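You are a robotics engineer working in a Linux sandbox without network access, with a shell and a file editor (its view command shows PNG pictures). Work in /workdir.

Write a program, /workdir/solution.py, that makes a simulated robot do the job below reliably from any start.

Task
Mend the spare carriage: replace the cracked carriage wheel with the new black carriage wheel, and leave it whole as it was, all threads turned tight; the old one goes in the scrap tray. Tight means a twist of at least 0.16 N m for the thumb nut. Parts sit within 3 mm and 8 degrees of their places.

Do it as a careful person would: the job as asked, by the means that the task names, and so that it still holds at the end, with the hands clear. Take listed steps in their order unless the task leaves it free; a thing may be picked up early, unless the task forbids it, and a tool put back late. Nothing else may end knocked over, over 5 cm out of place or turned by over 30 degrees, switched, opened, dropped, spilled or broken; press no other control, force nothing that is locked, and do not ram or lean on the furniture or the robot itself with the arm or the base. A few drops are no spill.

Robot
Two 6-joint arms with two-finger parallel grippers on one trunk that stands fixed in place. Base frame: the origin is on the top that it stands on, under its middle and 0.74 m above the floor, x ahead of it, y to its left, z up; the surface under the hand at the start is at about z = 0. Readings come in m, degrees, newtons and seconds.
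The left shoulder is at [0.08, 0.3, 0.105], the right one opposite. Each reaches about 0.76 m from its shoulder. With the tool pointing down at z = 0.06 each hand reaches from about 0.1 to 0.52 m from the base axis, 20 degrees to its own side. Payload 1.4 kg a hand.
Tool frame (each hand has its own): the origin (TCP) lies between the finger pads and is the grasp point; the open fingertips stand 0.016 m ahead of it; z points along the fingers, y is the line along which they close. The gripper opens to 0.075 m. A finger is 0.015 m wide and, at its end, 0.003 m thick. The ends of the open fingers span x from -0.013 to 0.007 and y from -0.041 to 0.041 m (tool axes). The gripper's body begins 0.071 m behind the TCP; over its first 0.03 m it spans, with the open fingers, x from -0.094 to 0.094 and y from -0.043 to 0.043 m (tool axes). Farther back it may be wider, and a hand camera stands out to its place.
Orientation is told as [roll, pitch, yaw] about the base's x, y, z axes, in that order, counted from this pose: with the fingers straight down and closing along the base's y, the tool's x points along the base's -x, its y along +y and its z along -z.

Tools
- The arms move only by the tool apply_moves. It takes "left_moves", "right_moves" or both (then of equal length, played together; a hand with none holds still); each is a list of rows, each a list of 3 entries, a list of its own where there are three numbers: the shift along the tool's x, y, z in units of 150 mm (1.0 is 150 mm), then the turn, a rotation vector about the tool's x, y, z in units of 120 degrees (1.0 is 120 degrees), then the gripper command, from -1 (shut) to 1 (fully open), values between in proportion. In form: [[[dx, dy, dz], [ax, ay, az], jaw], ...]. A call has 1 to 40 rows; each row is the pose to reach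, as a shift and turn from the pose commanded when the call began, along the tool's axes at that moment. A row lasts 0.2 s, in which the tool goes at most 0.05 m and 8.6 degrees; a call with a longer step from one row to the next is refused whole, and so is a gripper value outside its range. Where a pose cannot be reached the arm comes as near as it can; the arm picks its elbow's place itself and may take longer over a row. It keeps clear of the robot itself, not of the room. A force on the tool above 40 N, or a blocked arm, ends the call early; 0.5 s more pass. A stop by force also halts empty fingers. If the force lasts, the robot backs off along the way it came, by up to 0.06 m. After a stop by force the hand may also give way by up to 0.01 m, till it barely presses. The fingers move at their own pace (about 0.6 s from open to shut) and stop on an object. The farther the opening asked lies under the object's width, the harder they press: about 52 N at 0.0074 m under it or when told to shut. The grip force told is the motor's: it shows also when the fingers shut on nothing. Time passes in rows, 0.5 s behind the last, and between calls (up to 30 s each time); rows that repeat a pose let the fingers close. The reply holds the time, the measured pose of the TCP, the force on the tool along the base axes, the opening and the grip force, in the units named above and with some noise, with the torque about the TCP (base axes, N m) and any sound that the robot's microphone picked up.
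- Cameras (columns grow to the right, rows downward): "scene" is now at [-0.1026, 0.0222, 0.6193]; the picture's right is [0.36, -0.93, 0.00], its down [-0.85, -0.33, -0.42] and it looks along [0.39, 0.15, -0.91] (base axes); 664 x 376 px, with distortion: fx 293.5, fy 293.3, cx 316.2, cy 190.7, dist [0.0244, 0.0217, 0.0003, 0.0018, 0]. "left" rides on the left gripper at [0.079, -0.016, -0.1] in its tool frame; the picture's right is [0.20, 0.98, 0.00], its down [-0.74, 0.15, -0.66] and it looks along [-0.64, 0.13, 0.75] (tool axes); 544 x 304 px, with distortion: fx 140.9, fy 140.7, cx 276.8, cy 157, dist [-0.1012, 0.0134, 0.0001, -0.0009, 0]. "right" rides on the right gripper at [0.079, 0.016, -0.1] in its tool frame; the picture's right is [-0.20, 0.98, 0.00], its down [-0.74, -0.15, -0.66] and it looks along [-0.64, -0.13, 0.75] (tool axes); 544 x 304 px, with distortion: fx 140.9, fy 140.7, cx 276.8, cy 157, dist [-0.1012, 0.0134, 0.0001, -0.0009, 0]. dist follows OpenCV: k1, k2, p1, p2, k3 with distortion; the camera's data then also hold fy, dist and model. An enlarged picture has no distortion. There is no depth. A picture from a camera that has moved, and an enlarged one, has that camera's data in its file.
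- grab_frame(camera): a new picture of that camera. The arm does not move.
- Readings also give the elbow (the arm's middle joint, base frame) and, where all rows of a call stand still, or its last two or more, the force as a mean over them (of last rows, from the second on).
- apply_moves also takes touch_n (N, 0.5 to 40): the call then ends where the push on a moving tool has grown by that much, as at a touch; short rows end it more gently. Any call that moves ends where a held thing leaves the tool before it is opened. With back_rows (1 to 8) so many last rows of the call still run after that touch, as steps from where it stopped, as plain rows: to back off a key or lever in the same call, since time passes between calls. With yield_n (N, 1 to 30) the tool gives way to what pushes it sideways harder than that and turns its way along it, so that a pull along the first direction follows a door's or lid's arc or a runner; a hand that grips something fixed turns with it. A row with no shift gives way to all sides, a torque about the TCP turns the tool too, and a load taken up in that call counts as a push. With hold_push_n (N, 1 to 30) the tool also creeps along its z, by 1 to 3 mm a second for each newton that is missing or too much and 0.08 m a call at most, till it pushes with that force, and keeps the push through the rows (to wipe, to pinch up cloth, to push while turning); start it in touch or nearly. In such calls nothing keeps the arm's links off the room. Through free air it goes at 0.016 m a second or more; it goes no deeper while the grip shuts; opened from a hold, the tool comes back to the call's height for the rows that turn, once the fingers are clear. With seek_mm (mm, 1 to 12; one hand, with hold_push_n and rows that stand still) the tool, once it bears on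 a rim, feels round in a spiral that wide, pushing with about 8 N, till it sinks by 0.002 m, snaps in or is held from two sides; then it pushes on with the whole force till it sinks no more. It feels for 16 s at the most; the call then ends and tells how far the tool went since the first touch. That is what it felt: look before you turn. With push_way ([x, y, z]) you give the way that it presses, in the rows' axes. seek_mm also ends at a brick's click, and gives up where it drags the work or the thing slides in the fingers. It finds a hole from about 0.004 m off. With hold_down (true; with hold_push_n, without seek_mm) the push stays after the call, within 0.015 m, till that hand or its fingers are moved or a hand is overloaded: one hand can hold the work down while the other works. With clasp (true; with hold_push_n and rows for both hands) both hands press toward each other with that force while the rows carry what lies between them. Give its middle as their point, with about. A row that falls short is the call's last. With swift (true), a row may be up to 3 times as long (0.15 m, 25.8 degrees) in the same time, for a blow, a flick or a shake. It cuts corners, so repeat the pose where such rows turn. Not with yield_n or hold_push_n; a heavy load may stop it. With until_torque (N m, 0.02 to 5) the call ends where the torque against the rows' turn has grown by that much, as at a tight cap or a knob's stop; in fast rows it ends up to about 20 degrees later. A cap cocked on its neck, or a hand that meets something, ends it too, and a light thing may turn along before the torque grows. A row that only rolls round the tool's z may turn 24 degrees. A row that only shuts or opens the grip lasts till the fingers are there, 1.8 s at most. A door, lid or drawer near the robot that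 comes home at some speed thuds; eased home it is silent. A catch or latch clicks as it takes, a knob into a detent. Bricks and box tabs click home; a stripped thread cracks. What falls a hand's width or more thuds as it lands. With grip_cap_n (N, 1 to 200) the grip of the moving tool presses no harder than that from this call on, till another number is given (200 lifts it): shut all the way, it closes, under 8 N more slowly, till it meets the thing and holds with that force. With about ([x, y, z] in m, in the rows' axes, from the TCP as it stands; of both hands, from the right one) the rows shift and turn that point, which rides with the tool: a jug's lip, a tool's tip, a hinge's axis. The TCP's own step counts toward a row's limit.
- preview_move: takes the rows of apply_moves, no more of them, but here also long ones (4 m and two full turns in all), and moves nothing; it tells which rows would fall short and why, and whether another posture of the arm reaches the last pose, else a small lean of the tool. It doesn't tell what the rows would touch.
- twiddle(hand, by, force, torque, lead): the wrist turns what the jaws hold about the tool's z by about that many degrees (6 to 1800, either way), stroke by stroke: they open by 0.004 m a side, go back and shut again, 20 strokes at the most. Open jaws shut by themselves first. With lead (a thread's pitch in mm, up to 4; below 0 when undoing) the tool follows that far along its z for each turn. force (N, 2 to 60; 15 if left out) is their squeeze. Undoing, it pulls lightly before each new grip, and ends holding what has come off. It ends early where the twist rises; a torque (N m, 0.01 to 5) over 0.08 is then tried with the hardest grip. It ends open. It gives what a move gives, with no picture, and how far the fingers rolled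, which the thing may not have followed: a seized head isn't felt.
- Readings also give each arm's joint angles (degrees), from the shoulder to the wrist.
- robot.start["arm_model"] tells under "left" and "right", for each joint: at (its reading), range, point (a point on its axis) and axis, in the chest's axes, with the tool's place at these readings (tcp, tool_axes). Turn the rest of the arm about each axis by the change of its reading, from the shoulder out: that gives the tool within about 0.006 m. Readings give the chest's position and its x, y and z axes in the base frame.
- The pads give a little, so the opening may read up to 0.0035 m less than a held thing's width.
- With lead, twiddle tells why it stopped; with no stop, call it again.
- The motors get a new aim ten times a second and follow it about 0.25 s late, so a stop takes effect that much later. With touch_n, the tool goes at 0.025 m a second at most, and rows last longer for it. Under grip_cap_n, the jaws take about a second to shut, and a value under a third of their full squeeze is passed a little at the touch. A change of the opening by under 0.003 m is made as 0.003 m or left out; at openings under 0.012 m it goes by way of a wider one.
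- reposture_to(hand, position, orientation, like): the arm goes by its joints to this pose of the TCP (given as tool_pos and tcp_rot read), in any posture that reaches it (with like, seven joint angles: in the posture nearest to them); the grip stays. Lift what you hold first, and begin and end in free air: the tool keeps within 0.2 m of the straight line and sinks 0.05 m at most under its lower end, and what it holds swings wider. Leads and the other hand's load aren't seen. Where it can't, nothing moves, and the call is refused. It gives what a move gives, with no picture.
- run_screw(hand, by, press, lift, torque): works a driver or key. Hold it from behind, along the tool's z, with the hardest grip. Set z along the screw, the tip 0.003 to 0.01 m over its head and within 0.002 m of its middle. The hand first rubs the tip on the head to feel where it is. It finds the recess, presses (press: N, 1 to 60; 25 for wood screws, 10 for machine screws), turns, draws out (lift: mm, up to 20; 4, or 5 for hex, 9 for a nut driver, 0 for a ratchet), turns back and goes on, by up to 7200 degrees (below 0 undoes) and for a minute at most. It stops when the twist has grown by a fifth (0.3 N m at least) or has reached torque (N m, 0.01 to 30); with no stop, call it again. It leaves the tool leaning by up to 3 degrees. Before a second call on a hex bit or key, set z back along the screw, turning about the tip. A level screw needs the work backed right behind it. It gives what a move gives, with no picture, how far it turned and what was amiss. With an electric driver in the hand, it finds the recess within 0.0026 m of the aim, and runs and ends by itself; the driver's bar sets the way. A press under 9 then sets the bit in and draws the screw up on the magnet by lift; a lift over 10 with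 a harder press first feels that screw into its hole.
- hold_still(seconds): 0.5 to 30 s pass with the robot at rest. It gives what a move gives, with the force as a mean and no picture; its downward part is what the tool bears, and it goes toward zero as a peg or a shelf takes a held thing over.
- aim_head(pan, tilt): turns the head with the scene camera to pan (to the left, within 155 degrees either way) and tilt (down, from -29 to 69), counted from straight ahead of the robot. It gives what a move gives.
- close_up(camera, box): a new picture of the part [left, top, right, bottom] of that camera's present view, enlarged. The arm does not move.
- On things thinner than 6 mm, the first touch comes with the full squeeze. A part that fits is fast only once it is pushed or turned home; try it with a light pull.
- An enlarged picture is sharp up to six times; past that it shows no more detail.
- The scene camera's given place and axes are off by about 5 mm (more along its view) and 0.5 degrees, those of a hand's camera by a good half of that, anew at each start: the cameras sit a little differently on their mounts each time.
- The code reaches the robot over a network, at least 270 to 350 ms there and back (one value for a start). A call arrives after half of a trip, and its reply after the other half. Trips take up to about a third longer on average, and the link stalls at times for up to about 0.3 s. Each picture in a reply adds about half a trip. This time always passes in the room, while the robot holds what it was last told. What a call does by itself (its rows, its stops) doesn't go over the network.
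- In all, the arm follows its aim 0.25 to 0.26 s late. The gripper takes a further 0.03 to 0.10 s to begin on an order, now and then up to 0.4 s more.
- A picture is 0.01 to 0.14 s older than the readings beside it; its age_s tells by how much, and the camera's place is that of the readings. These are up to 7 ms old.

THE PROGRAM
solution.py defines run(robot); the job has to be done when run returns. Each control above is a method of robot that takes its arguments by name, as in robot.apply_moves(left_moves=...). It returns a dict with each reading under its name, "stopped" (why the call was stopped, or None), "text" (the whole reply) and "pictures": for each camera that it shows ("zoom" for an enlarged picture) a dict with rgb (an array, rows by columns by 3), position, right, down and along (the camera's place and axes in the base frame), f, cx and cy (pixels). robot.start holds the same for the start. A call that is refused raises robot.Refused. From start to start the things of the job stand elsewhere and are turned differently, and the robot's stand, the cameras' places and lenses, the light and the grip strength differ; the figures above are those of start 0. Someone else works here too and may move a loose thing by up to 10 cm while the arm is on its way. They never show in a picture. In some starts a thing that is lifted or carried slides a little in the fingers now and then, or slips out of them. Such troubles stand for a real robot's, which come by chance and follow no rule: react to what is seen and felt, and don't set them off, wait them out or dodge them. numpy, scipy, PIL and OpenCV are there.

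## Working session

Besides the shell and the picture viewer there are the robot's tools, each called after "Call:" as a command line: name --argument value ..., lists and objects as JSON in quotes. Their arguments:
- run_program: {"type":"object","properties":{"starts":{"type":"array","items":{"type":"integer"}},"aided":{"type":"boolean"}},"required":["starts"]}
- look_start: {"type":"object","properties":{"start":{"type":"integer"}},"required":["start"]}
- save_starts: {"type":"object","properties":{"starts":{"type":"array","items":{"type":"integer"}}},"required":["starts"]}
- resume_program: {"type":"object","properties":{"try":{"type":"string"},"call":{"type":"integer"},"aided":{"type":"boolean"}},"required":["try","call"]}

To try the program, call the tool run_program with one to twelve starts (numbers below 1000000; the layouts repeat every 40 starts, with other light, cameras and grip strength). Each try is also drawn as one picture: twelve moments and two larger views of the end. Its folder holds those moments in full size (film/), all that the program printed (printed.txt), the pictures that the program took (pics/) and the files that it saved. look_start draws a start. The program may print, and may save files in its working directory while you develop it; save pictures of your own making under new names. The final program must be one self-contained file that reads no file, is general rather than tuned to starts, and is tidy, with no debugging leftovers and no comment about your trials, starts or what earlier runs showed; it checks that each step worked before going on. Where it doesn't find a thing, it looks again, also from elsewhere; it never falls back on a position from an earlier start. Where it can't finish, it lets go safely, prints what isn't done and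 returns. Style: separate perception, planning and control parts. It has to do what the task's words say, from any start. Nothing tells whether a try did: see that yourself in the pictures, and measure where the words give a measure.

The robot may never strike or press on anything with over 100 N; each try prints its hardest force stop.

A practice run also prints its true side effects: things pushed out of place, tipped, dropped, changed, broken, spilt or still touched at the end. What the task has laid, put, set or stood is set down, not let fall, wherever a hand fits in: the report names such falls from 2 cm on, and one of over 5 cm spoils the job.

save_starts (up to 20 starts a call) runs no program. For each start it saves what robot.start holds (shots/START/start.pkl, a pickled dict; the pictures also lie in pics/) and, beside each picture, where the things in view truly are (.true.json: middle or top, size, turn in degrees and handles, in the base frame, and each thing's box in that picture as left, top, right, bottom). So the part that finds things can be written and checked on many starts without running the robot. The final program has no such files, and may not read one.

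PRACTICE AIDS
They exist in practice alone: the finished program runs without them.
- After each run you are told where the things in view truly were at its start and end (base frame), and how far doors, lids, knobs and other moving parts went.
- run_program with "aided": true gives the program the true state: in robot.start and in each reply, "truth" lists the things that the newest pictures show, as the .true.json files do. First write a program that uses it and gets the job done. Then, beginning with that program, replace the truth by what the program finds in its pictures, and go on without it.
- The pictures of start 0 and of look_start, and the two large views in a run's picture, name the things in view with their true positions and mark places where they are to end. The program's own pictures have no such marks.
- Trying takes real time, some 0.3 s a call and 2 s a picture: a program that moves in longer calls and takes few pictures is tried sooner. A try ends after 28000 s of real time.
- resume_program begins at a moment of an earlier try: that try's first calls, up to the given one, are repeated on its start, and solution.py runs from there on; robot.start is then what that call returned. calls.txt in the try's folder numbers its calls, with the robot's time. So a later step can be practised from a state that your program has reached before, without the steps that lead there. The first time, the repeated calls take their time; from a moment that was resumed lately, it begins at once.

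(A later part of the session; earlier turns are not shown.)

```bash
cd /workdir && cat src/f_plan.py
```

```text
# ======================================================================
# Planning: grips, places and routes
# ======================================================================
# Far places are reached with the fingers leaning outward, near ones with them
# leaning inward, about the line along which they close; the pads then still lie
# flat on an upright part.

LEANS = (0, 5, 10, 15, 20, 25, 30, 35, 40, -10, -20, -30, -40)
MOST_LEAN, ANY_LEAN = 40, sorted(range(-170, 181, 10), key=abs)
YAWS = np.arange(-135, 136, 15)
OVER_POSTS = POST_TOP + 14 * MM


def grip_on(kind, lean, turn=0.0):
    """The tool's pose in a part's frame."""
    angle = np.radians(lean)
    depth = kind.point[2] - kind.tip - 6 * MM * abs(np.sin(angle))
    beyond = depth / np.cos(angle) if abs(lean) <= MOST_LEAN else 3 * MM
    return upright(kind.point, turn) @ spin("y", -lean) @ frame(FINGERS_DOWN) @ shift(z=beyond - FINGERTIP)


def excess_lean(grip):
    """By how much a part stays tipped when it is set down with a grip that leans too far for the table."""
    lean = np.degrees(np.arctan2(grip[0, 2], -grip[2, 2]))
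    return round(lean - np.clip(lean, -MOST_LEAN, MOST_LEAN))


def raised(pose, height):
    return shift(z=height) @ pose


def rise_for(pose, on_post):
    """How far a part is lifted straight up from a pose."""
    return max(OVER_POSTS - pose[2, 3], 0.024) if on_post else 0.04


def finger_points(opening):
    """Points on the fingers' outsides, from the tips up."""
    sections = ((16, -6, 6, 3), (3, -16, 8, 6), (-11, -27, 9, 8.5), (-23, -38, 9, 12), (-35, -48, 10, 16),
                (-47, -59, 11, 20), (-60, -70, 12, 25))
    return np.array([(x * MM, side * (opening / 2 + thick * MM), z * MM) for z, x0, x1, thick in sections
                     for x in np.linspace(x0, x1, 3) for side in (1, -1)])


def body_points():
    """Points on the hand's body and camera."""
    grids = [np.linspace(low, high, np.ceil((high - low) / (0.025, 0.025, 0.06)).astype(int)[k] + 1)[:, k]
             for low, high in ((box.hull.min(0), box.hull.max(0)) for box in HAND_BODY[:2]) for k in range(3)]
    return np.array([point for box in (grids[:3], grids[3:]) for point in itertools.product(*box)])


BODY_POINTS = body_points()


class Boxes:
    """The pieces of a model as boxes and cylinders, to keep clear of."""

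    def __init__(self, model):
        self.solids = [(inverse(at @ frame(pos=(piece.hull.min(0) + piece.hull.max(0)) / 2)), np.ptp(piece.hull, axis=0) / 2,
                        piece.round) for piece, at in model if len(piece.hull)]

    def clearance(self, points):
        least = np.full(points.shape[:-1], 1.0)
        for into, half, is_round in self.solids:
            way = np.abs(moved(into, points))
            out = np.stack([np.hypot(way[..., 0], way[..., 1]), way[..., 2]], -1) - half[1:] if is_round else way - half
            least = np.minimum(least, np.linalg.norm(np.maximum(out, 0), axis=-1) + np.minimum(out.max(-1), 0))
        return least


def shortfall(clearance, wanted):
    """By what share the least clearance of each set of points falls short of the wanted one."""
    return np.maximum(0.0, 1.0 - clearance.min(-1) / wanted)


class Transfer:
    """How an arm is to move a part: its grip, and the part's poses at the start and at the end."""

    def __init__(self, cost, grip, start, end):
        self.cost, self.grip, self.start, self.end = cost, grip, start, end


class Strokes:
    """How a nut is to be turned: with what lean, and between which headings (the first is the lower)."""

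    def __init__(self, lean, low, high):
        self.lean, self.low, self.high, self.middle = lean, low, high, (low + high) / 2
        self.grip = grip_on(NUT_KIND, lean)


class Planner:
    """Plans for one arm that handles a part (or none), while the other arm rests."""

    def __init__(self, bench, arm, other, part=None):
        self.bench, self.arm, self.part = bench, arm, part
        self.boxes = Boxes(bench.things(without=part, hollow=True) + TRUNK)
        bones, tool = other.chain.bones(other.rest), other.chain.pose(other.rest)
        self.other = spatial.cKDTree(np.vstack([np.linspace(a, b, 6) for a, b in zip(bones, bones[1:])]
                                               + [moved(tool, BODY_POINTS[::4]), tool[None, :3, 3]]))

    def outward(self, pose):
        return bearing(pose[:2, 3] - self.arm.chain.foot)

    def crowding(self, joints, points):
        """How near the arm comes to the room and to the other arm; 'points' are those of its hand."""
        wrist = self.arm.chain.bones(joints)[:, 3:]
        room = self.bench.room
        near_room = np.concatenate([room.clearance(points), room.clearance(wrist) - LINK_RADIUS], 1)
        near_arm = np.concatenate([self.other.query(points[:, ::3])[0], self.other.query(wrist)[0] - LINK_RADIUS], 1)
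        return 1.5 * shortfall(near_room, 0.03) + 20.0 * shortfall(near_arm - LINK_RADIUS, 0.03) ** 2

    def finger_ways(self, tools, place):
        """Points of the fingers that must be clear of things; round a part that lies astray, all that they pass."""
        kind = self.part.kind
        if place != "astray":
            return moved(tools, finger_points(kind.opening)[12 * (place == "carriage"):])
        points = moved(tools, np.vstack([finger_points(kind.opening), finger_points(kind.width)]))
        points[..., 2] = np.maximum(points[..., 2], points[..., 2].min(1, keepdims=True) + 6 * MM)
        return np.concatenate([points + height * UP for height in np.arange(0.0, 40.0, 9.0) * MM], 1)

    def grip_costs(self, poses, grip, place):
        """The cost of holding the part with a grip at each pose and above it; infinite if that cannot be."""
        tools = np.array(poses) @ grip
        joints, short = self.arm.joints_for(tools, margin=3.0)
        rise = rise_for(poses[0], place == "carriage") - 8 * MM
        above = self.arm.joints_for(raised(tools, rise), joints, margin=1.0)[1]
        costs, good = np.full(len(tools), np.inf), (short < 0.3 * MM) & (above < 0.3 * MM)
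        if good.any():
            tools, joints = tools[good], joints[good]
            body, fingers = moved(tools, BODY_POINTS), moved(tools, finger_points(self.part.kind.opening))
            near_body = np.minimum(self.boxes.clearance(body), body[..., 2])
            near_fingers = self.boxes.clearance(self.finger_ways(tools, place))
            costs[good] = (8.0 * shortfall(near_body, 0.02) ** 2 + 8.0 * shortfall(near_fingers, 0.01) ** 2
                           + self.crowding(joints, np.concatenate([body, fingers], 1))
                           + 5.0 * self.arm.chain.stretch(joints) ** 2 + (joints[:, -1] / 90.0) ** 2
                           + np.where(np.minimum(near_body.min(1), near_fingers.min(1) + 3 * MM) < 3 * MM, np.inf, 0.0))
            if place == "astray" and self.bench.over_nest([poses[0][:3, 3]], 0.02):
                costs[good] += 50.0 * (1.0 + tools[:, 2, 2])
            for tried in self.part.tried:
                costs[good] += 6.0 * np.exp(-((pose_error(tools, tried) / spread(0.03, 35.0)) ** 2).sum(1))
        return costs

    def ways_to_hold(self, pose, yaws=YAWS):
        """A round part may be thought of as turned any way; a tipped one as long as its y stays about level."""
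        if not self.part.kind.round:
            return [pose]
        if tilt(pose) < 0.01:
            return [upright(pose[:3, 3], self.outward(pose) + yaw) for yaw in yaws]
        ways = [turned_like(pose, spin("y", 90)) @ spin("z", turn) for turn in range(0, 360, 15)]
        return [way for way in ways if abs(way[2, 1]) < 0.2]

    def transfer(self, starts, ends, extra_costs, to_post):
        """The best way from one of the start poses to one of the end poses, or None."""
        best, kind = None, self.part.kind
        leans = ANY_LEAN if kind.round and self.part.place == "astray" else LEANS
        for lean, turn in itertools.product(leans, (0,) if kind.round else (0, 180)):
            grip = grip_on(kind, lean, turn)
            cost = 0.3 * (min(abs(lean), MOST_LEAN) / 10.0) ** 2 + abs(excess_lean(grip)) / 4.0
            if best is not None and cost > best.cost:
                continue
            taking = self.grip_costs(starts, grip, self.part.place)
            way = self.delivery(grip, ends, extra_costs, to_post) if np.isfinite(taking).any() else None
            if way is not None and (best is None or cost + taking.min() + way.cost < best.cost):
                best = Transfer(cost + taking.min() + way.cost, grip, starts[np.argmin(taking)], way.end)
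        return best

    def delivery(self, grip, ends, extra_costs, to_post):
        """The best of the end poses for the part when it is held with a grip, or None."""
        ends = np.array(ends) @ self.part.kind.tipped(0 if to_post else excess_lean(grip))
        costs = self.grip_costs(ends, grip, "carriage" if to_post else "table") + extra_costs
        return Transfer(costs.min(), grip, None, ends[np.argmin(costs)]) if np.isfinite(costs.min()) else None

    def vantage(self, spot, yaw, slant):
        """A pose of the tool, with about that yaw and lean, from which its camera looks down on a spot; or None."""
        height = 0.03 if self.bench.over_nest([spot], 0.05) else 0.01
        poses, choices = [upright((*spot[:2], height), self.outward(shift(*spot)) + turn) for turn in YAWS], []
        for lean in (-10, 0, 10, 20, 30, 45):
            grip = spin("y", -lean) @ frame(FINGERS_DOWN) @ shift(-0.02, 0.0, -0.1)
            costs = self.grip_costs(poses, grip, "table") + ((YAWS - yaw) / 40.0) ** 2 + abs(lean - slant) / 10.0
            choices.append((costs.min(), poses[np.argmin(costs)] @ grip))
        cost, tool = min(choices, key=lambda choice: choice[0])
        return tool if np.isfinite(cost) else None

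    def strokes(self):
        """The best lean and span for turning the part, a nut, on its post, or None."""
        seat = self.bench.carriage @ self.part.seat
        poses, choices = self.ways_to_hold(seat), []
        for lean in LEANS[:6]:
            costs = self.grip_costs(poses, grip_on(NUT_KIND, lean), "carriage")
            for steps in (3, 4, 6, 8, 10, 12):
                spans = np.lib.stride_tricks.sliding_window_view(costs, steps + 1)
                totals = 0.6 * spans.mean(1) + 0.4 * spans.max(1) + 0.3 * (lean / 10.0) ** 2 + 24.0 / steps
                choices += [(total, lean, k, k + steps) for k, total in enumerate(totals)]
        cost, lean, low, high = min(choices)
        return Strokes(lean, *(self.outward(seat) + YAWS[[low, high]])) if np.isfinite(cost) else None

    def places_in_tray(self, yaws=YAWS[5:-5:2]):
        """Poses on the tray's floor, and their costs; tipping the part gives the hand more reach."""
        offsets = [(x * 24 * MM, y * 15 * MM) for x in (0, -1, 1) for y in (0, -1, 1)]
        ways = [(raised(way, 0.4 * MM * tip) @ self.part.kind.tipped(-tip), 15.0 * np.hypot(*offset) + tip / 3.0)
                for offset in offsets for tip in (0, 7, 14)
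                for way in self.ways_to_hold(self.bench.tray.pose @ shift(*offset, TRAY_FLOOR), yaws)]
        return [pose for pose, _ in ways], np.array([cost for _, cost in ways])

    def places_on_table(self, taker, shunned):
        """Poses on bare table, handy for the arm that takes the part from there, and their costs."""
        kind, bench = self.part.kind, self.bench
        spots = bench.room.free_spots(0.6 * kind.radius + 0.012)
        costs = 3.0 * np.linalg.norm(spots - bench.carriage[:3, 3], axis=1)
        for arm in (self.arm, taker):
            reach = np.linalg.norm(spots[:, :2] - arm.chain.foot, axis=1)
            costs += (np.maximum(0.0, np.abs(reach - 0.29) - 0.05) / 0.08) ** 2
        spots, costs = spots[costs < 10.0], costs[costs < 10.0]
        any_way = not kind.round or self.part.place in ("astray", "hand")
        turns = np.array((0, -30, 30, -60, 60, -90, 90) if any_way else (0, -45, 45))
        poses = np.tile(np.eye(4), (len(spots), len(turns), 1, 1))
        poses[..., :3, :3] = rotations(np.radians(bearing(spots[:, :2] - taker.chain.foot)[:, None] + turns)[..., None] * UP)
        poses[..., :3, 3] = spots[:, None]
        points = moved(poses, kind.footprint)
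        keep_off = Boxes(bench.things(without=self.part) + TRUNK + shunned)
        room = np.minimum(keep_off.clearance(points), bench.room.elbow_room_at(points) + 0.01).min(-1)
        costs = costs[:, None] + (turns / 60.0) ** 2 + 4.0 * np.maximum(0.0, 1.0 - room / 0.06) ** 2
        costs[room < 0.02] = np.inf
        chosen = []
        for k in np.argsort(costs.min(1))[:np.isfinite(costs.min(1)).sum()]:
            if len(chosen) < 14 and (np.linalg.norm(spots[chosen] - spots[k], axis=1) > 0.035).all():
                chosen.append(k)
        usable = np.isfinite(costs[chosen])
        return list(poses[chosen][usable]), costs[chosen][usable]

    def route(self, goal, opening, load=()):
        """Postures that lead to a pose of the tool, clear of everything; 'load' are points in the tool's frame."""
        arm, points = self.arm, np.vstack([BODY_POINTS, finger_points(opening), np.reshape(load, (-1, 3))])
        ends = np.array([arm.joints, arm.joints_for(goal, lever=0.03)[0]])
        tools, routes = arm.tool_at(ends), []
        for height, pull in itertools.product((0.0, 0.11, 0.15, 0.2), (0.0, 0.06, 0.13)):
            corners, away = tools.copy(), tools[:, :2, 3] - arm.chain.foot
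            reach = np.linalg.norm(away, axis=1, keepdims=True)
            corners[:, :2, 3] -= unit(away) * np.clip(reach - max(0.2, reach.max() - 2 * pull), 0.0, 2 * pull)
            corners[:, 2, 3] = np.maximum(corners[:, 2, 3], height)
            stops = [ends[0], *arm.joints_for(corners, ends, lever=0.03, margin=1.0)[0], ends[1]]
            postures = np.vstack([np.linspace(a, b, self.rows_between(a, b) + 1)[1:] for a, b in zip(stops, stops[1:])]
                                 + [ends[1]])
            swept = moved(arm.tool_at(postures), points)
            near = np.minimum(self.boxes.clearance(swept), swept[..., 2])
            routes.append((0.05 * len(postures) + (6.0 * shortfall(near, 0.02) ** 2 + self.crowding(postures, swept)).sum(),
                           postures))
        return min(routes, key=lambda item: item[0])[1]

    def rows_between(self, a, b):
        distance, angle = gap(self.arm.chain.pose(a), self.arm.chain.pose(b))
        return int(np.ceil(max(distance / 0.02, angle / 7.0, np.abs(a - b).max() / 7.0) - 0.02))
```

```bash
cd /workdir && cat src/b_models.py
```

```text
# ======================================================================
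# Models of the things
# ======================================================================
# A model is a list of pieces, from the lowest up. A piece hides what lies
# under it and shows edges. Each edge says how its inside differs from its
# outside: weights on log red, green and blue, and the step that counts fully.

CONTRASTS = {
    "steel": ((0.0, 0.0, 1.0), 0.45),
    "dark": ((-0.3, -0.4, -0.3), 0.45),
    "light": ((0.3, 0.4, 0.3), 0.35),
    "brass": ((0.6, 0.4, -1.0), 0.5),
    "blue": ((-1.0, 0.0, 1.0), 0.5),
    "red": ((1.0, -1.0, 0.0), 0.4),
    "not red": ((-1.0, 1.0, 0.0), 0.4),
    "grey": ((-1.0, 0.0, 1.0), 0.25),
    "any": ((0.0, 0.0, 0.0), 0.3),
}
CONTRAST_NAMES = list(CONTRASTS)
CONTRAST_WEIGHTS = np.array([np.array(w) / step for w, step in CONTRASTS.values()], np.float32)
ANY = CONTRAST_NAMES.index("any")

# The carriage's frame: x runs from the single post to the pair, z = 0 is the table.
POSTS = np.array([[-40.0, 0.0], [36.0, 52.0], [36.0, -52.0]]) * MM
POST_TOP, POST_SHOULDER, PITCH = 65 * MM, 60.5 * MM, 1.25 * MM
NEST_HALF = np.array([81.0, 94.0]) * MM
WHEEL_SEAT, SPACER_SEAT, TOP_PLATE_SEAT, NUT_SEAT = 20 * MM, 32 * MM, 44 * MM, 53 * MM
NUT_TRAVEL = POST_SHOULDER - NUT_SEAT
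NUT_HEIGHT, WHEEL_HEIGHT, SPACER_HEIGHT = 14 * MM, 12 * MM, 12 * MM
TOP_PLATE_THICKNESS, BLOCK_TOP, BLOCK_MIDDLE = 8 * MM, 28 * MM, 32 * MM
TRAY_HALF, TRAY_RIM, TRAY_FLOOR = np.array([65.0, 55.0]) * MM, 30 * MM, 4 * MM
FINGERTIP, BACK_OF_HAND, LINK_RADIUS, ELBOW_RADIUS = 16 * MM, (-0.044, 0.0, -0.11), 0.05, 0.08


def edge_rows(points, tangents, contrast):
    """Edge samples as rows: point, tangent (inside on its left), contrast."""
    return np.c_[points, unit(tangents), np.full(len(points), CONTRAST_NAMES.index(contrast))]


def circle_points(radius, z, angles, centre=(0.0, 0.0)):
    return np.c_[centre[0] + radius * np.cos(angles), centre[1] + radius * np.sin(angles),
                 np.full(len(angles), z)]


def circle(radius, z, contrast, centre=(0.0, 0.0), count=24, start=0.0, sweep=2 * np.pi):
    angles = start + (np.arange(count) + 0.5) / max(count, 1) * sweep
    tangents = np.sign(sweep) * np.c_[-np.sin(angles), np.cos(angles), np.zeros(count)]
    return edge_rows(circle_points(radius, z, angles, centre), tangents, contrast)


def line(a, b, contrast, spacing=4 * MM):
    a, b = np.array(a, float), np.array(b, float)
    count = max(1, int(round(np.linalg.norm(b - a) / spacing)))
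    shares = (np.arange(count)[:, None] + 0.5) / count
    return edge_rows(a + shares * (b - a), np.tile(b - a, (count, 1)), contrast)


def rectangle(x0, x1, y0, y1):
    return np.array([[x0, y0], [x1, y0], [x1, y1], [x0, y1]])


class Piece:
    """A convex piece with edges that look the same from everywhere."""

    def __init__(self, hull=(), edges=(), is_round=False):
        self.hull, self.round = np.array(hull, float).reshape(-1, 3), is_round
        self.fixed = np.vstack([np.zeros((0, 7)), *edges])

    def edges(self, eye):
        return self.fixed


class Drum(Piece):
    """A cylinder along z, with edges on its top and under it; its outline depends on where it is seen from.

    Seen at a slope below 'glare', an end mirrors its surroundings and only its near rim shows.
    Chamfers of the size 'bevel' lie beyond its ends; they show only from the side.
    """

    def __init__(self, radius, z0, z1, contrast=None, edges=(), count=40, under=(), glare=0.0, bevel=0.0):
        angles = np.linspace(0, 2 * np.pi, 20, endpoint=False)
        super().__init__(np.vstack([circle_points(radius, z, angles) for z in (z0, z1)]), edges, True)
        self.radius, self.z0, self.z1, self.contrast = radius, z0, z1, contrast
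        self.count, self.under, self.glare, self.bevel = count, under, glare, bevel

    def edges(self, eye):
        aside = np.hypot(eye[0], eye[1])
        rows = [self.fixed if eye[2] > self.z1 + 0.15 * aside else self.fixed[:0]]
        rows += self.under if eye[2] < self.z0 - 0.15 * aside else []
        if self.contrast is not None:
            toward, half = np.arctan2(eye[1], eye[0]), np.arccos(min(1.0, self.radius / max(aside, 1e-9)))
            extra = self.bevel * max(0.0, 1.0 - abs(eye[2] - (self.z0 + self.z1) / 2) / max(aside, 1e-9))
            for z, start, way in ((self.z1 + extra, toward + half, 1), (self.z0 - extra, toward - half, -1)):
                beyond = way * (eye[2] - z)
                sweep = way * (2 * (np.pi - half) if beyond > self.glare * aside else -2 * half)
                rows.append(circle(self.radius, z, "any" if 0 < beyond < self.glare * aside else self.contrast,
                                   count=round(self.count * abs(sweep) / (2 * np.pi)), start=start, sweep=sweep))
            if half > 0.1:
                low, high = (circle_points(self.radius, z, np.array([toward - half, toward + half]))
                             for z in (self.z0, self.z1))
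                rows += [line(high[0], low[0], self.contrast, 3 * MM), line(low[1], high[1], self.contrast, 3 * MM)]
        return np.vstack(rows)


class Slab(Piece):
    """An upright prism; shows the top edge of a side that faces away, else the bottom edge."""

    def __init__(self, corners, z0, z1, contrast=None, sides=None, edges=(), spacing=4 * MM):
        super().__init__([[*c, z] for c in corners for z in (z0, z1)], edges)
        if sides is None:
            sides = [(a + (b - a) * 0.06, b - (b - a) * 0.06) for a, b in zip(corners, np.roll(corners, -1, 0))]
        self.sides = [(np.array(a), np.array(b), *(line([*a, z], [*b, z], contrast, spacing) for z in (z0, z1)))
                      for a, b in (sides if contrast else [])]

    def edges(self, eye):
        rows = [self.fixed]
        for a, b, bottom, top in self.sides:
            faces_eye = (b - a)[1] * (eye[0] - a[0]) - (b - a)[0] * (eye[1] - a[1]) > 0
            rows.append(bottom if faces_eye else top)
        return np.vstack(rows)


def placed(model, pose):
    """A model is a list of (piece, pose); this gives it at another pose."""
    return [(piece, pose @ at) for piece, at in model]


def model_of(*pieces):
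    return [(piece, np.eye(4)) for piece in pieces]


def masked(model):
    """The same shape, only to hide things."""
    return [(Piece(piece.hull, is_round=piece.round), at) for piece, at in model]


def height_round(model, post):
    """How high a model reaches round a post; 0 if it does not reach there."""
    hulls = [moved(at, piece.hull) for piece, at in model]
    return max([0.0] + [hull[:, 2].max() for hull in hulls if ((hull.min(0)[:2] < post) & (post < hull.max(0)[:2])).all()])


def make_base():
    top = 8.4 * MM
    holes = [circle(2.45 * MM, top, "dark", (x * MM, y * MM), 10) for x in (-5.1, -25.1, -45.1) for y in (-50, 50)]
    return model_of(Slab(rectangle(-61.7, 61.7, -74.7, 74.7) * MM, top, top, "steel", edges=holes))


def make_wheel(tyre):
    rings = [circle(9.45 * MM, WHEEL_HEIGHT, "red", count=28), circle(6.5 * MM, WHEEL_HEIGHT, "not red", count=20)]
    return model_of(Drum(18.5 * MM, 3 * MM, 9 * MM, tyre, bevel=3 * MM), Drum(13 * MM, 11 * MM, WHEEL_HEIGHT, edges=rings))


def make_nut(bore):
    bottom, top = ([circle(4.2 * MM, z, bore, count=16, sweep=way * 2 * np.pi)] for z, way in ((0.0, -1), (NUT_HEIGHT, 1)))
    return model_of(Drum(7.5 * MM, 0.0, 3.8 * MM, "any", count=32, under=bottom, glare=99.0),
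                    Drum(14.65 * MM, 3.8 * MM, NUT_HEIGHT, "brass", top, glare=0.45))


def make_top_plate():
    def sides(*rows):
        return [(np.array(row[:2]) * MM, np.array(row[2:]) * MM) for row in rows]

    def holes(posts):
        return [circle(4.6 * MM, TOP_PLATE_THICKNESS, "any", post, 12) for post in posts]

    stem = Slab(rectangle(-55, 21, -15, 15) * MM, 0.0, TOP_PLATE_THICKNESS, "blue", edges=holes(POSTS[:1]),
                sides=sides((-51, -15, 17, -15), (17, 15, -51, 15), (-55, 11, -55, -11)), spacing=3 * MM)
    bar = Slab(rectangle(21, 51, -67, 67) * MM, 0.0, TOP_PLATE_THICKNESS, "blue", edges=holes(POSTS[1:]),
               sides=sides((21, -21, 21, -63), (25, -67, 47, -67), (51, -63, 51, 63), (47, 67, 25, 67),
                           (21, 63, 21, 21)), spacing=3 * MM)
    block = Slab(rectangle(17, 47, -10, 10) * MM, TOP_PLATE_THICKNESS, BLOCK_TOP)
    return model_of(stem, bar, block)


def make_tray():
    (x, y), corner = TRAY_HALF, 10 * MM
    sides = [((corner - x, -y), (x - corner, -y)), ((x, corner - y), (x, y - corner)),
             ((x - corner, y), (corner - x, y)), ((-x, y - corner), (-x, corner - y))]
    return model_of(Slab(rectangle(-x, x, -y, y), 1 * MM, TRAY_RIM, "red", sides=sides))


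def make_post(length):
    return model_of(Drum(4 * MM, 0.0, length))


def make_hand(opening):
    """The hand as its camera sees it, in the tool's frame."""
    tip = [(6.5, 0, 16), (-6, 0, 16), (6.5, 3, 16), (-6, 3, 16), (9, 0, -11), (-27, 0, -11), (6, 8.5, -11), (-27, 8.5, -11)]
    root = [(9, 0, -11), (-27, 0, -11), (6, 8.5, -11), (-27, 8.5, -11),
            (12, 0, -60), (-70, 0, -60), (8, 33, -60), (-70, 33, -60)]
    pieces = [Piece((np.array(points) * MM + (0, opening / 2, 0)) * (1, side, 1))
              for side in (1, -1) for points in (tip, root)]
    body = Piece([(x, y, z) for x in (-0.095, 0.012) for y in (-0.05, 0.05) for z in (-0.062, -0.12)])
    return model_of(*pieces, body)


def make_fingertips(opening):
    """The outlines of the two fingertips, in the tool's frame."""
    def tip(side):
        def at(x, y, z):
            return x * MM, side * (opening / 2 + y * MM), z * MM
        runs = [(at(4.4, 7.6, -8), at(5.8, 2.9, 13)), (at(5.5, 2.2, 15.6), at(5.5, 0.2, 15.6)),
                (at(3.5, 0, 15.6), at(-4.5, 0, 15.6)), (at(-7, 0, 13.6), at(-15, 0, 6))]
        return Piece(edges=[line(*(run if side < 0 else run[::-1]), "any", 1 * MM) for run in runs])
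    return model_of(tip(1), tip(-1))


def make_box(x0, x1, y, z0, z1):
    return Slab(rectangle(x0, x1, -y, y), z0, z1)


HAND_BODY = [make_box(-0.094, 0.012, 0.05, -0.13, -0.071), make_box(0.012, 0.094, 0.03, -0.115, -0.071),
             make_box(-0.07, 0.012, 0.06, -0.071, -0.03), make_box(-0.04, 0.01, 0.048, -0.03, FINGERTIP)]
TRUNK = [(Drum(0.055, 0.0, 0.05), np.eye(4)), (Drum(0.03, 0.05, 0.45), spin("y", -11))] + [
    entry for y in (-0.3, 0.3) for entry in ((make_box(-0.045, 0.045, 0.105, 0.0, 0.015), shift(0.06, y)),
                                             (Drum(0.055, 0.0, 0.12), shift(0.08, y)))]
NEST = model_of(make_box(-NEST_HALF[0], NEST_HALF[0], NEST_HALF[1], 0.0, 8 * MM))
TRAY_WALLS = [(make_box(half - 7 * MM, half, other, 0.0, TRAY_RIM), spin("z", turn))
              for (half, other), turns in ((TRAY_HALF, (0, 180)), (TRAY_HALF[::-1], (90, 270))) for turn in turns]
BASE = make_base()
NEW_WHEEL = make_wheel("dark")
CRACKED_WHEEL = make_wheel("any")
TOP_PLATE = make_top_plate()
NUT, LOOSE_NUT = make_nut("any"), make_nut("dark")
SPACER = model_of(Drum(8 * MM, 0.0, SPACER_HEIGHT, "any", [circle(4.5 * MM, SPACER_HEIGHT, "any", count=24)], 64))
LOOSE_SPACER = model_of(Drum(8 * MM, 0.0, SPACER_HEIGHT, "any", [circle(4.5 * MM, SPACER_HEIGHT, "dark")], 48, glare=99.0))


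class Kind:
    """A sort of thing: its model, the headings to try, and its look from afar.

    The look is the colour that sets it off from the table (weights, and from where to where
    that counts) and the size and height of that patch. A part that gets handled also has the
    point between the pads, how high over its foot the fingertips stay, its width there, the
    tilts in which it may come to lie, and the model of how it looks when it lies loose.
    """

    def __init__(self, name, model, look, turns=(0.0,), point=None, tip=None, width=None, tilts=(0,), loose=None):
        self.name, self.model, self.look, self.turns, self.tilts = name, model, look, turns, tilts
        self.point, self.tip, self.width, self.loose = point, tip, width, loose or model
        self.hull = np.vstack([moved(at, piece.hull) for piece, at in model])
        self.radius, self.height = np.linalg.norm(self.hull[:, :2], axis=1).max(), self.hull[:, 2].max()
        edges = np.vstack([moved(at, piece.edges(UP)[:, :3]) for piece, at in model])
        self.footprint = edges[::max(1, len(edges) // 24)] * (1, 1, 0) + 5 * MM * UP
        self.round, self.flat = len(turns) == 1, self
        self.levels = np.array((0, 8, 52, 62) if self.round else (0, 8, 20, 33, 50, 63)) * MM
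        self.opening = None if width is None else width + 17 * MM

    def on_edge(self):
        """A round kind as one that stands on its edge and is gripped by its faces, and the former's pose in the latter."""
        stand = shift(z=self.radius) @ spin("x", 90) @ shift(z=-self.height / 2)
        kind = Kind(self.name, placed(self.model, stand), self.look, ALL_ROUND,
                    point=self.radius * UP, tip=self.radius - 5 * MM, width=self.height)
        kind.flat = self
        return kind, stand

    def ways_to_lie(self):
        """Poses in which it may lie on a level."""
        return [spin("z", yaw) @ self.tipped(angle) for angle in self.tilts
                for yaw in (range(0, 360, 30) if angle % 180 else self.turns)]

    def tipped(self, angle):
        """Its pose when tipped about y, with its middle over the origin and its lowest point level with that."""
        pose = spin("y", angle) @ shift(z=-self.height / 2)
        return shift(z=-moved(pose, self.hull)[:, 2].min() if angle else self.height / 2) @ pose


def make_carriage(parts):
    """The carriage with these (model, pose) on it."""
    layers = [(masked(SPACER), shift(*post, WHEEL_SEAT - SPACER_HEIGHT)) for post in POSTS] + list(parts)
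    for post in POSTS:
        top = max(height_round(placed(model, at), post) for model, at in layers)
        if top < POST_TOP:
            layers.append((make_post(POST_TOP - top), shift(*post, top)))
    return BASE + [entry for model, at in sorted(layers, key=lambda layer: layer[1][2, 3]) for entry in placed(model, at)]


BLUE, RED, BRASS = ((-1, 0, 1), (0.6, 0.9)), ((1, -1, 0), (0.2, 0.4)), ((0.2, 0.8, -1), (0.12, 0.35))
BLACK, GREY = ((-0.6, -0.7, 0.3), (0.1, 0.45)), ((-1, 0, 1), (0.1, 0.35))
ALL_ROUND = tuple(range(0, 360, 10))
WHOLE_CARRIAGE = make_carriage([(TOP_PLATE, shift(z=TOP_PLATE_SEAT))] + [
    (model, shift(*post, z)) for post in POSTS
    for model, z in ((masked(NEW_WHEEL), WHEEL_SEAT), (masked(SPACER), SPACER_SEAT), (NUT, NUT_SEAT))])

CARRIAGE_KIND = Kind("carriage", WHOLE_CARRIAGE, (*BLUE, 0.05, 0.05), ALL_ROUND)
TRAY_KIND = Kind("scrap tray", make_tray(), (*RED, 0.06, 0.015), ALL_ROUND[:18])
TOP_PLATE_KIND = Kind("top plate", TOP_PLATE, (*BLUE, 0.05, 0.008), ALL_ROUND, (BLOCK_MIDDLE, 0, 18 * MM), 11 * MM, 20 * MM)
NUT_KIND = Kind("thumb nut", NUT, (*BRASS, 0.016, 0.01), point=(0, 0, 9 * MM), tip=4 * MM, width=30 * MM,
                tilts=(0, 45, 90, 135, 180), loose=LOOSE_NUT)
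SPACER_KIND = Kind("spacer", SPACER, (*GREY, 0.011, 0.007), point=(0, 0, 7 * MM), tip=2.5 * MM, width=16 * MM,
                   tilts=(0, 90), loose=LOOSE_SPACER)
NEW_WHEEL_KIND, CRACKED_WHEEL_KIND = (
    Kind(name, model, (*colour, 0.02, 0.007), point=(0, 0, 6 * MM), tip=1.5 * MM, width=37 * MM, tilts=(0, 30, 60, 90))
    for name, model, colour in (("new wheel", NEW_WHEEL, BLACK), ("cracked wheel", CRACKED_WHEEL, GREY)))
```

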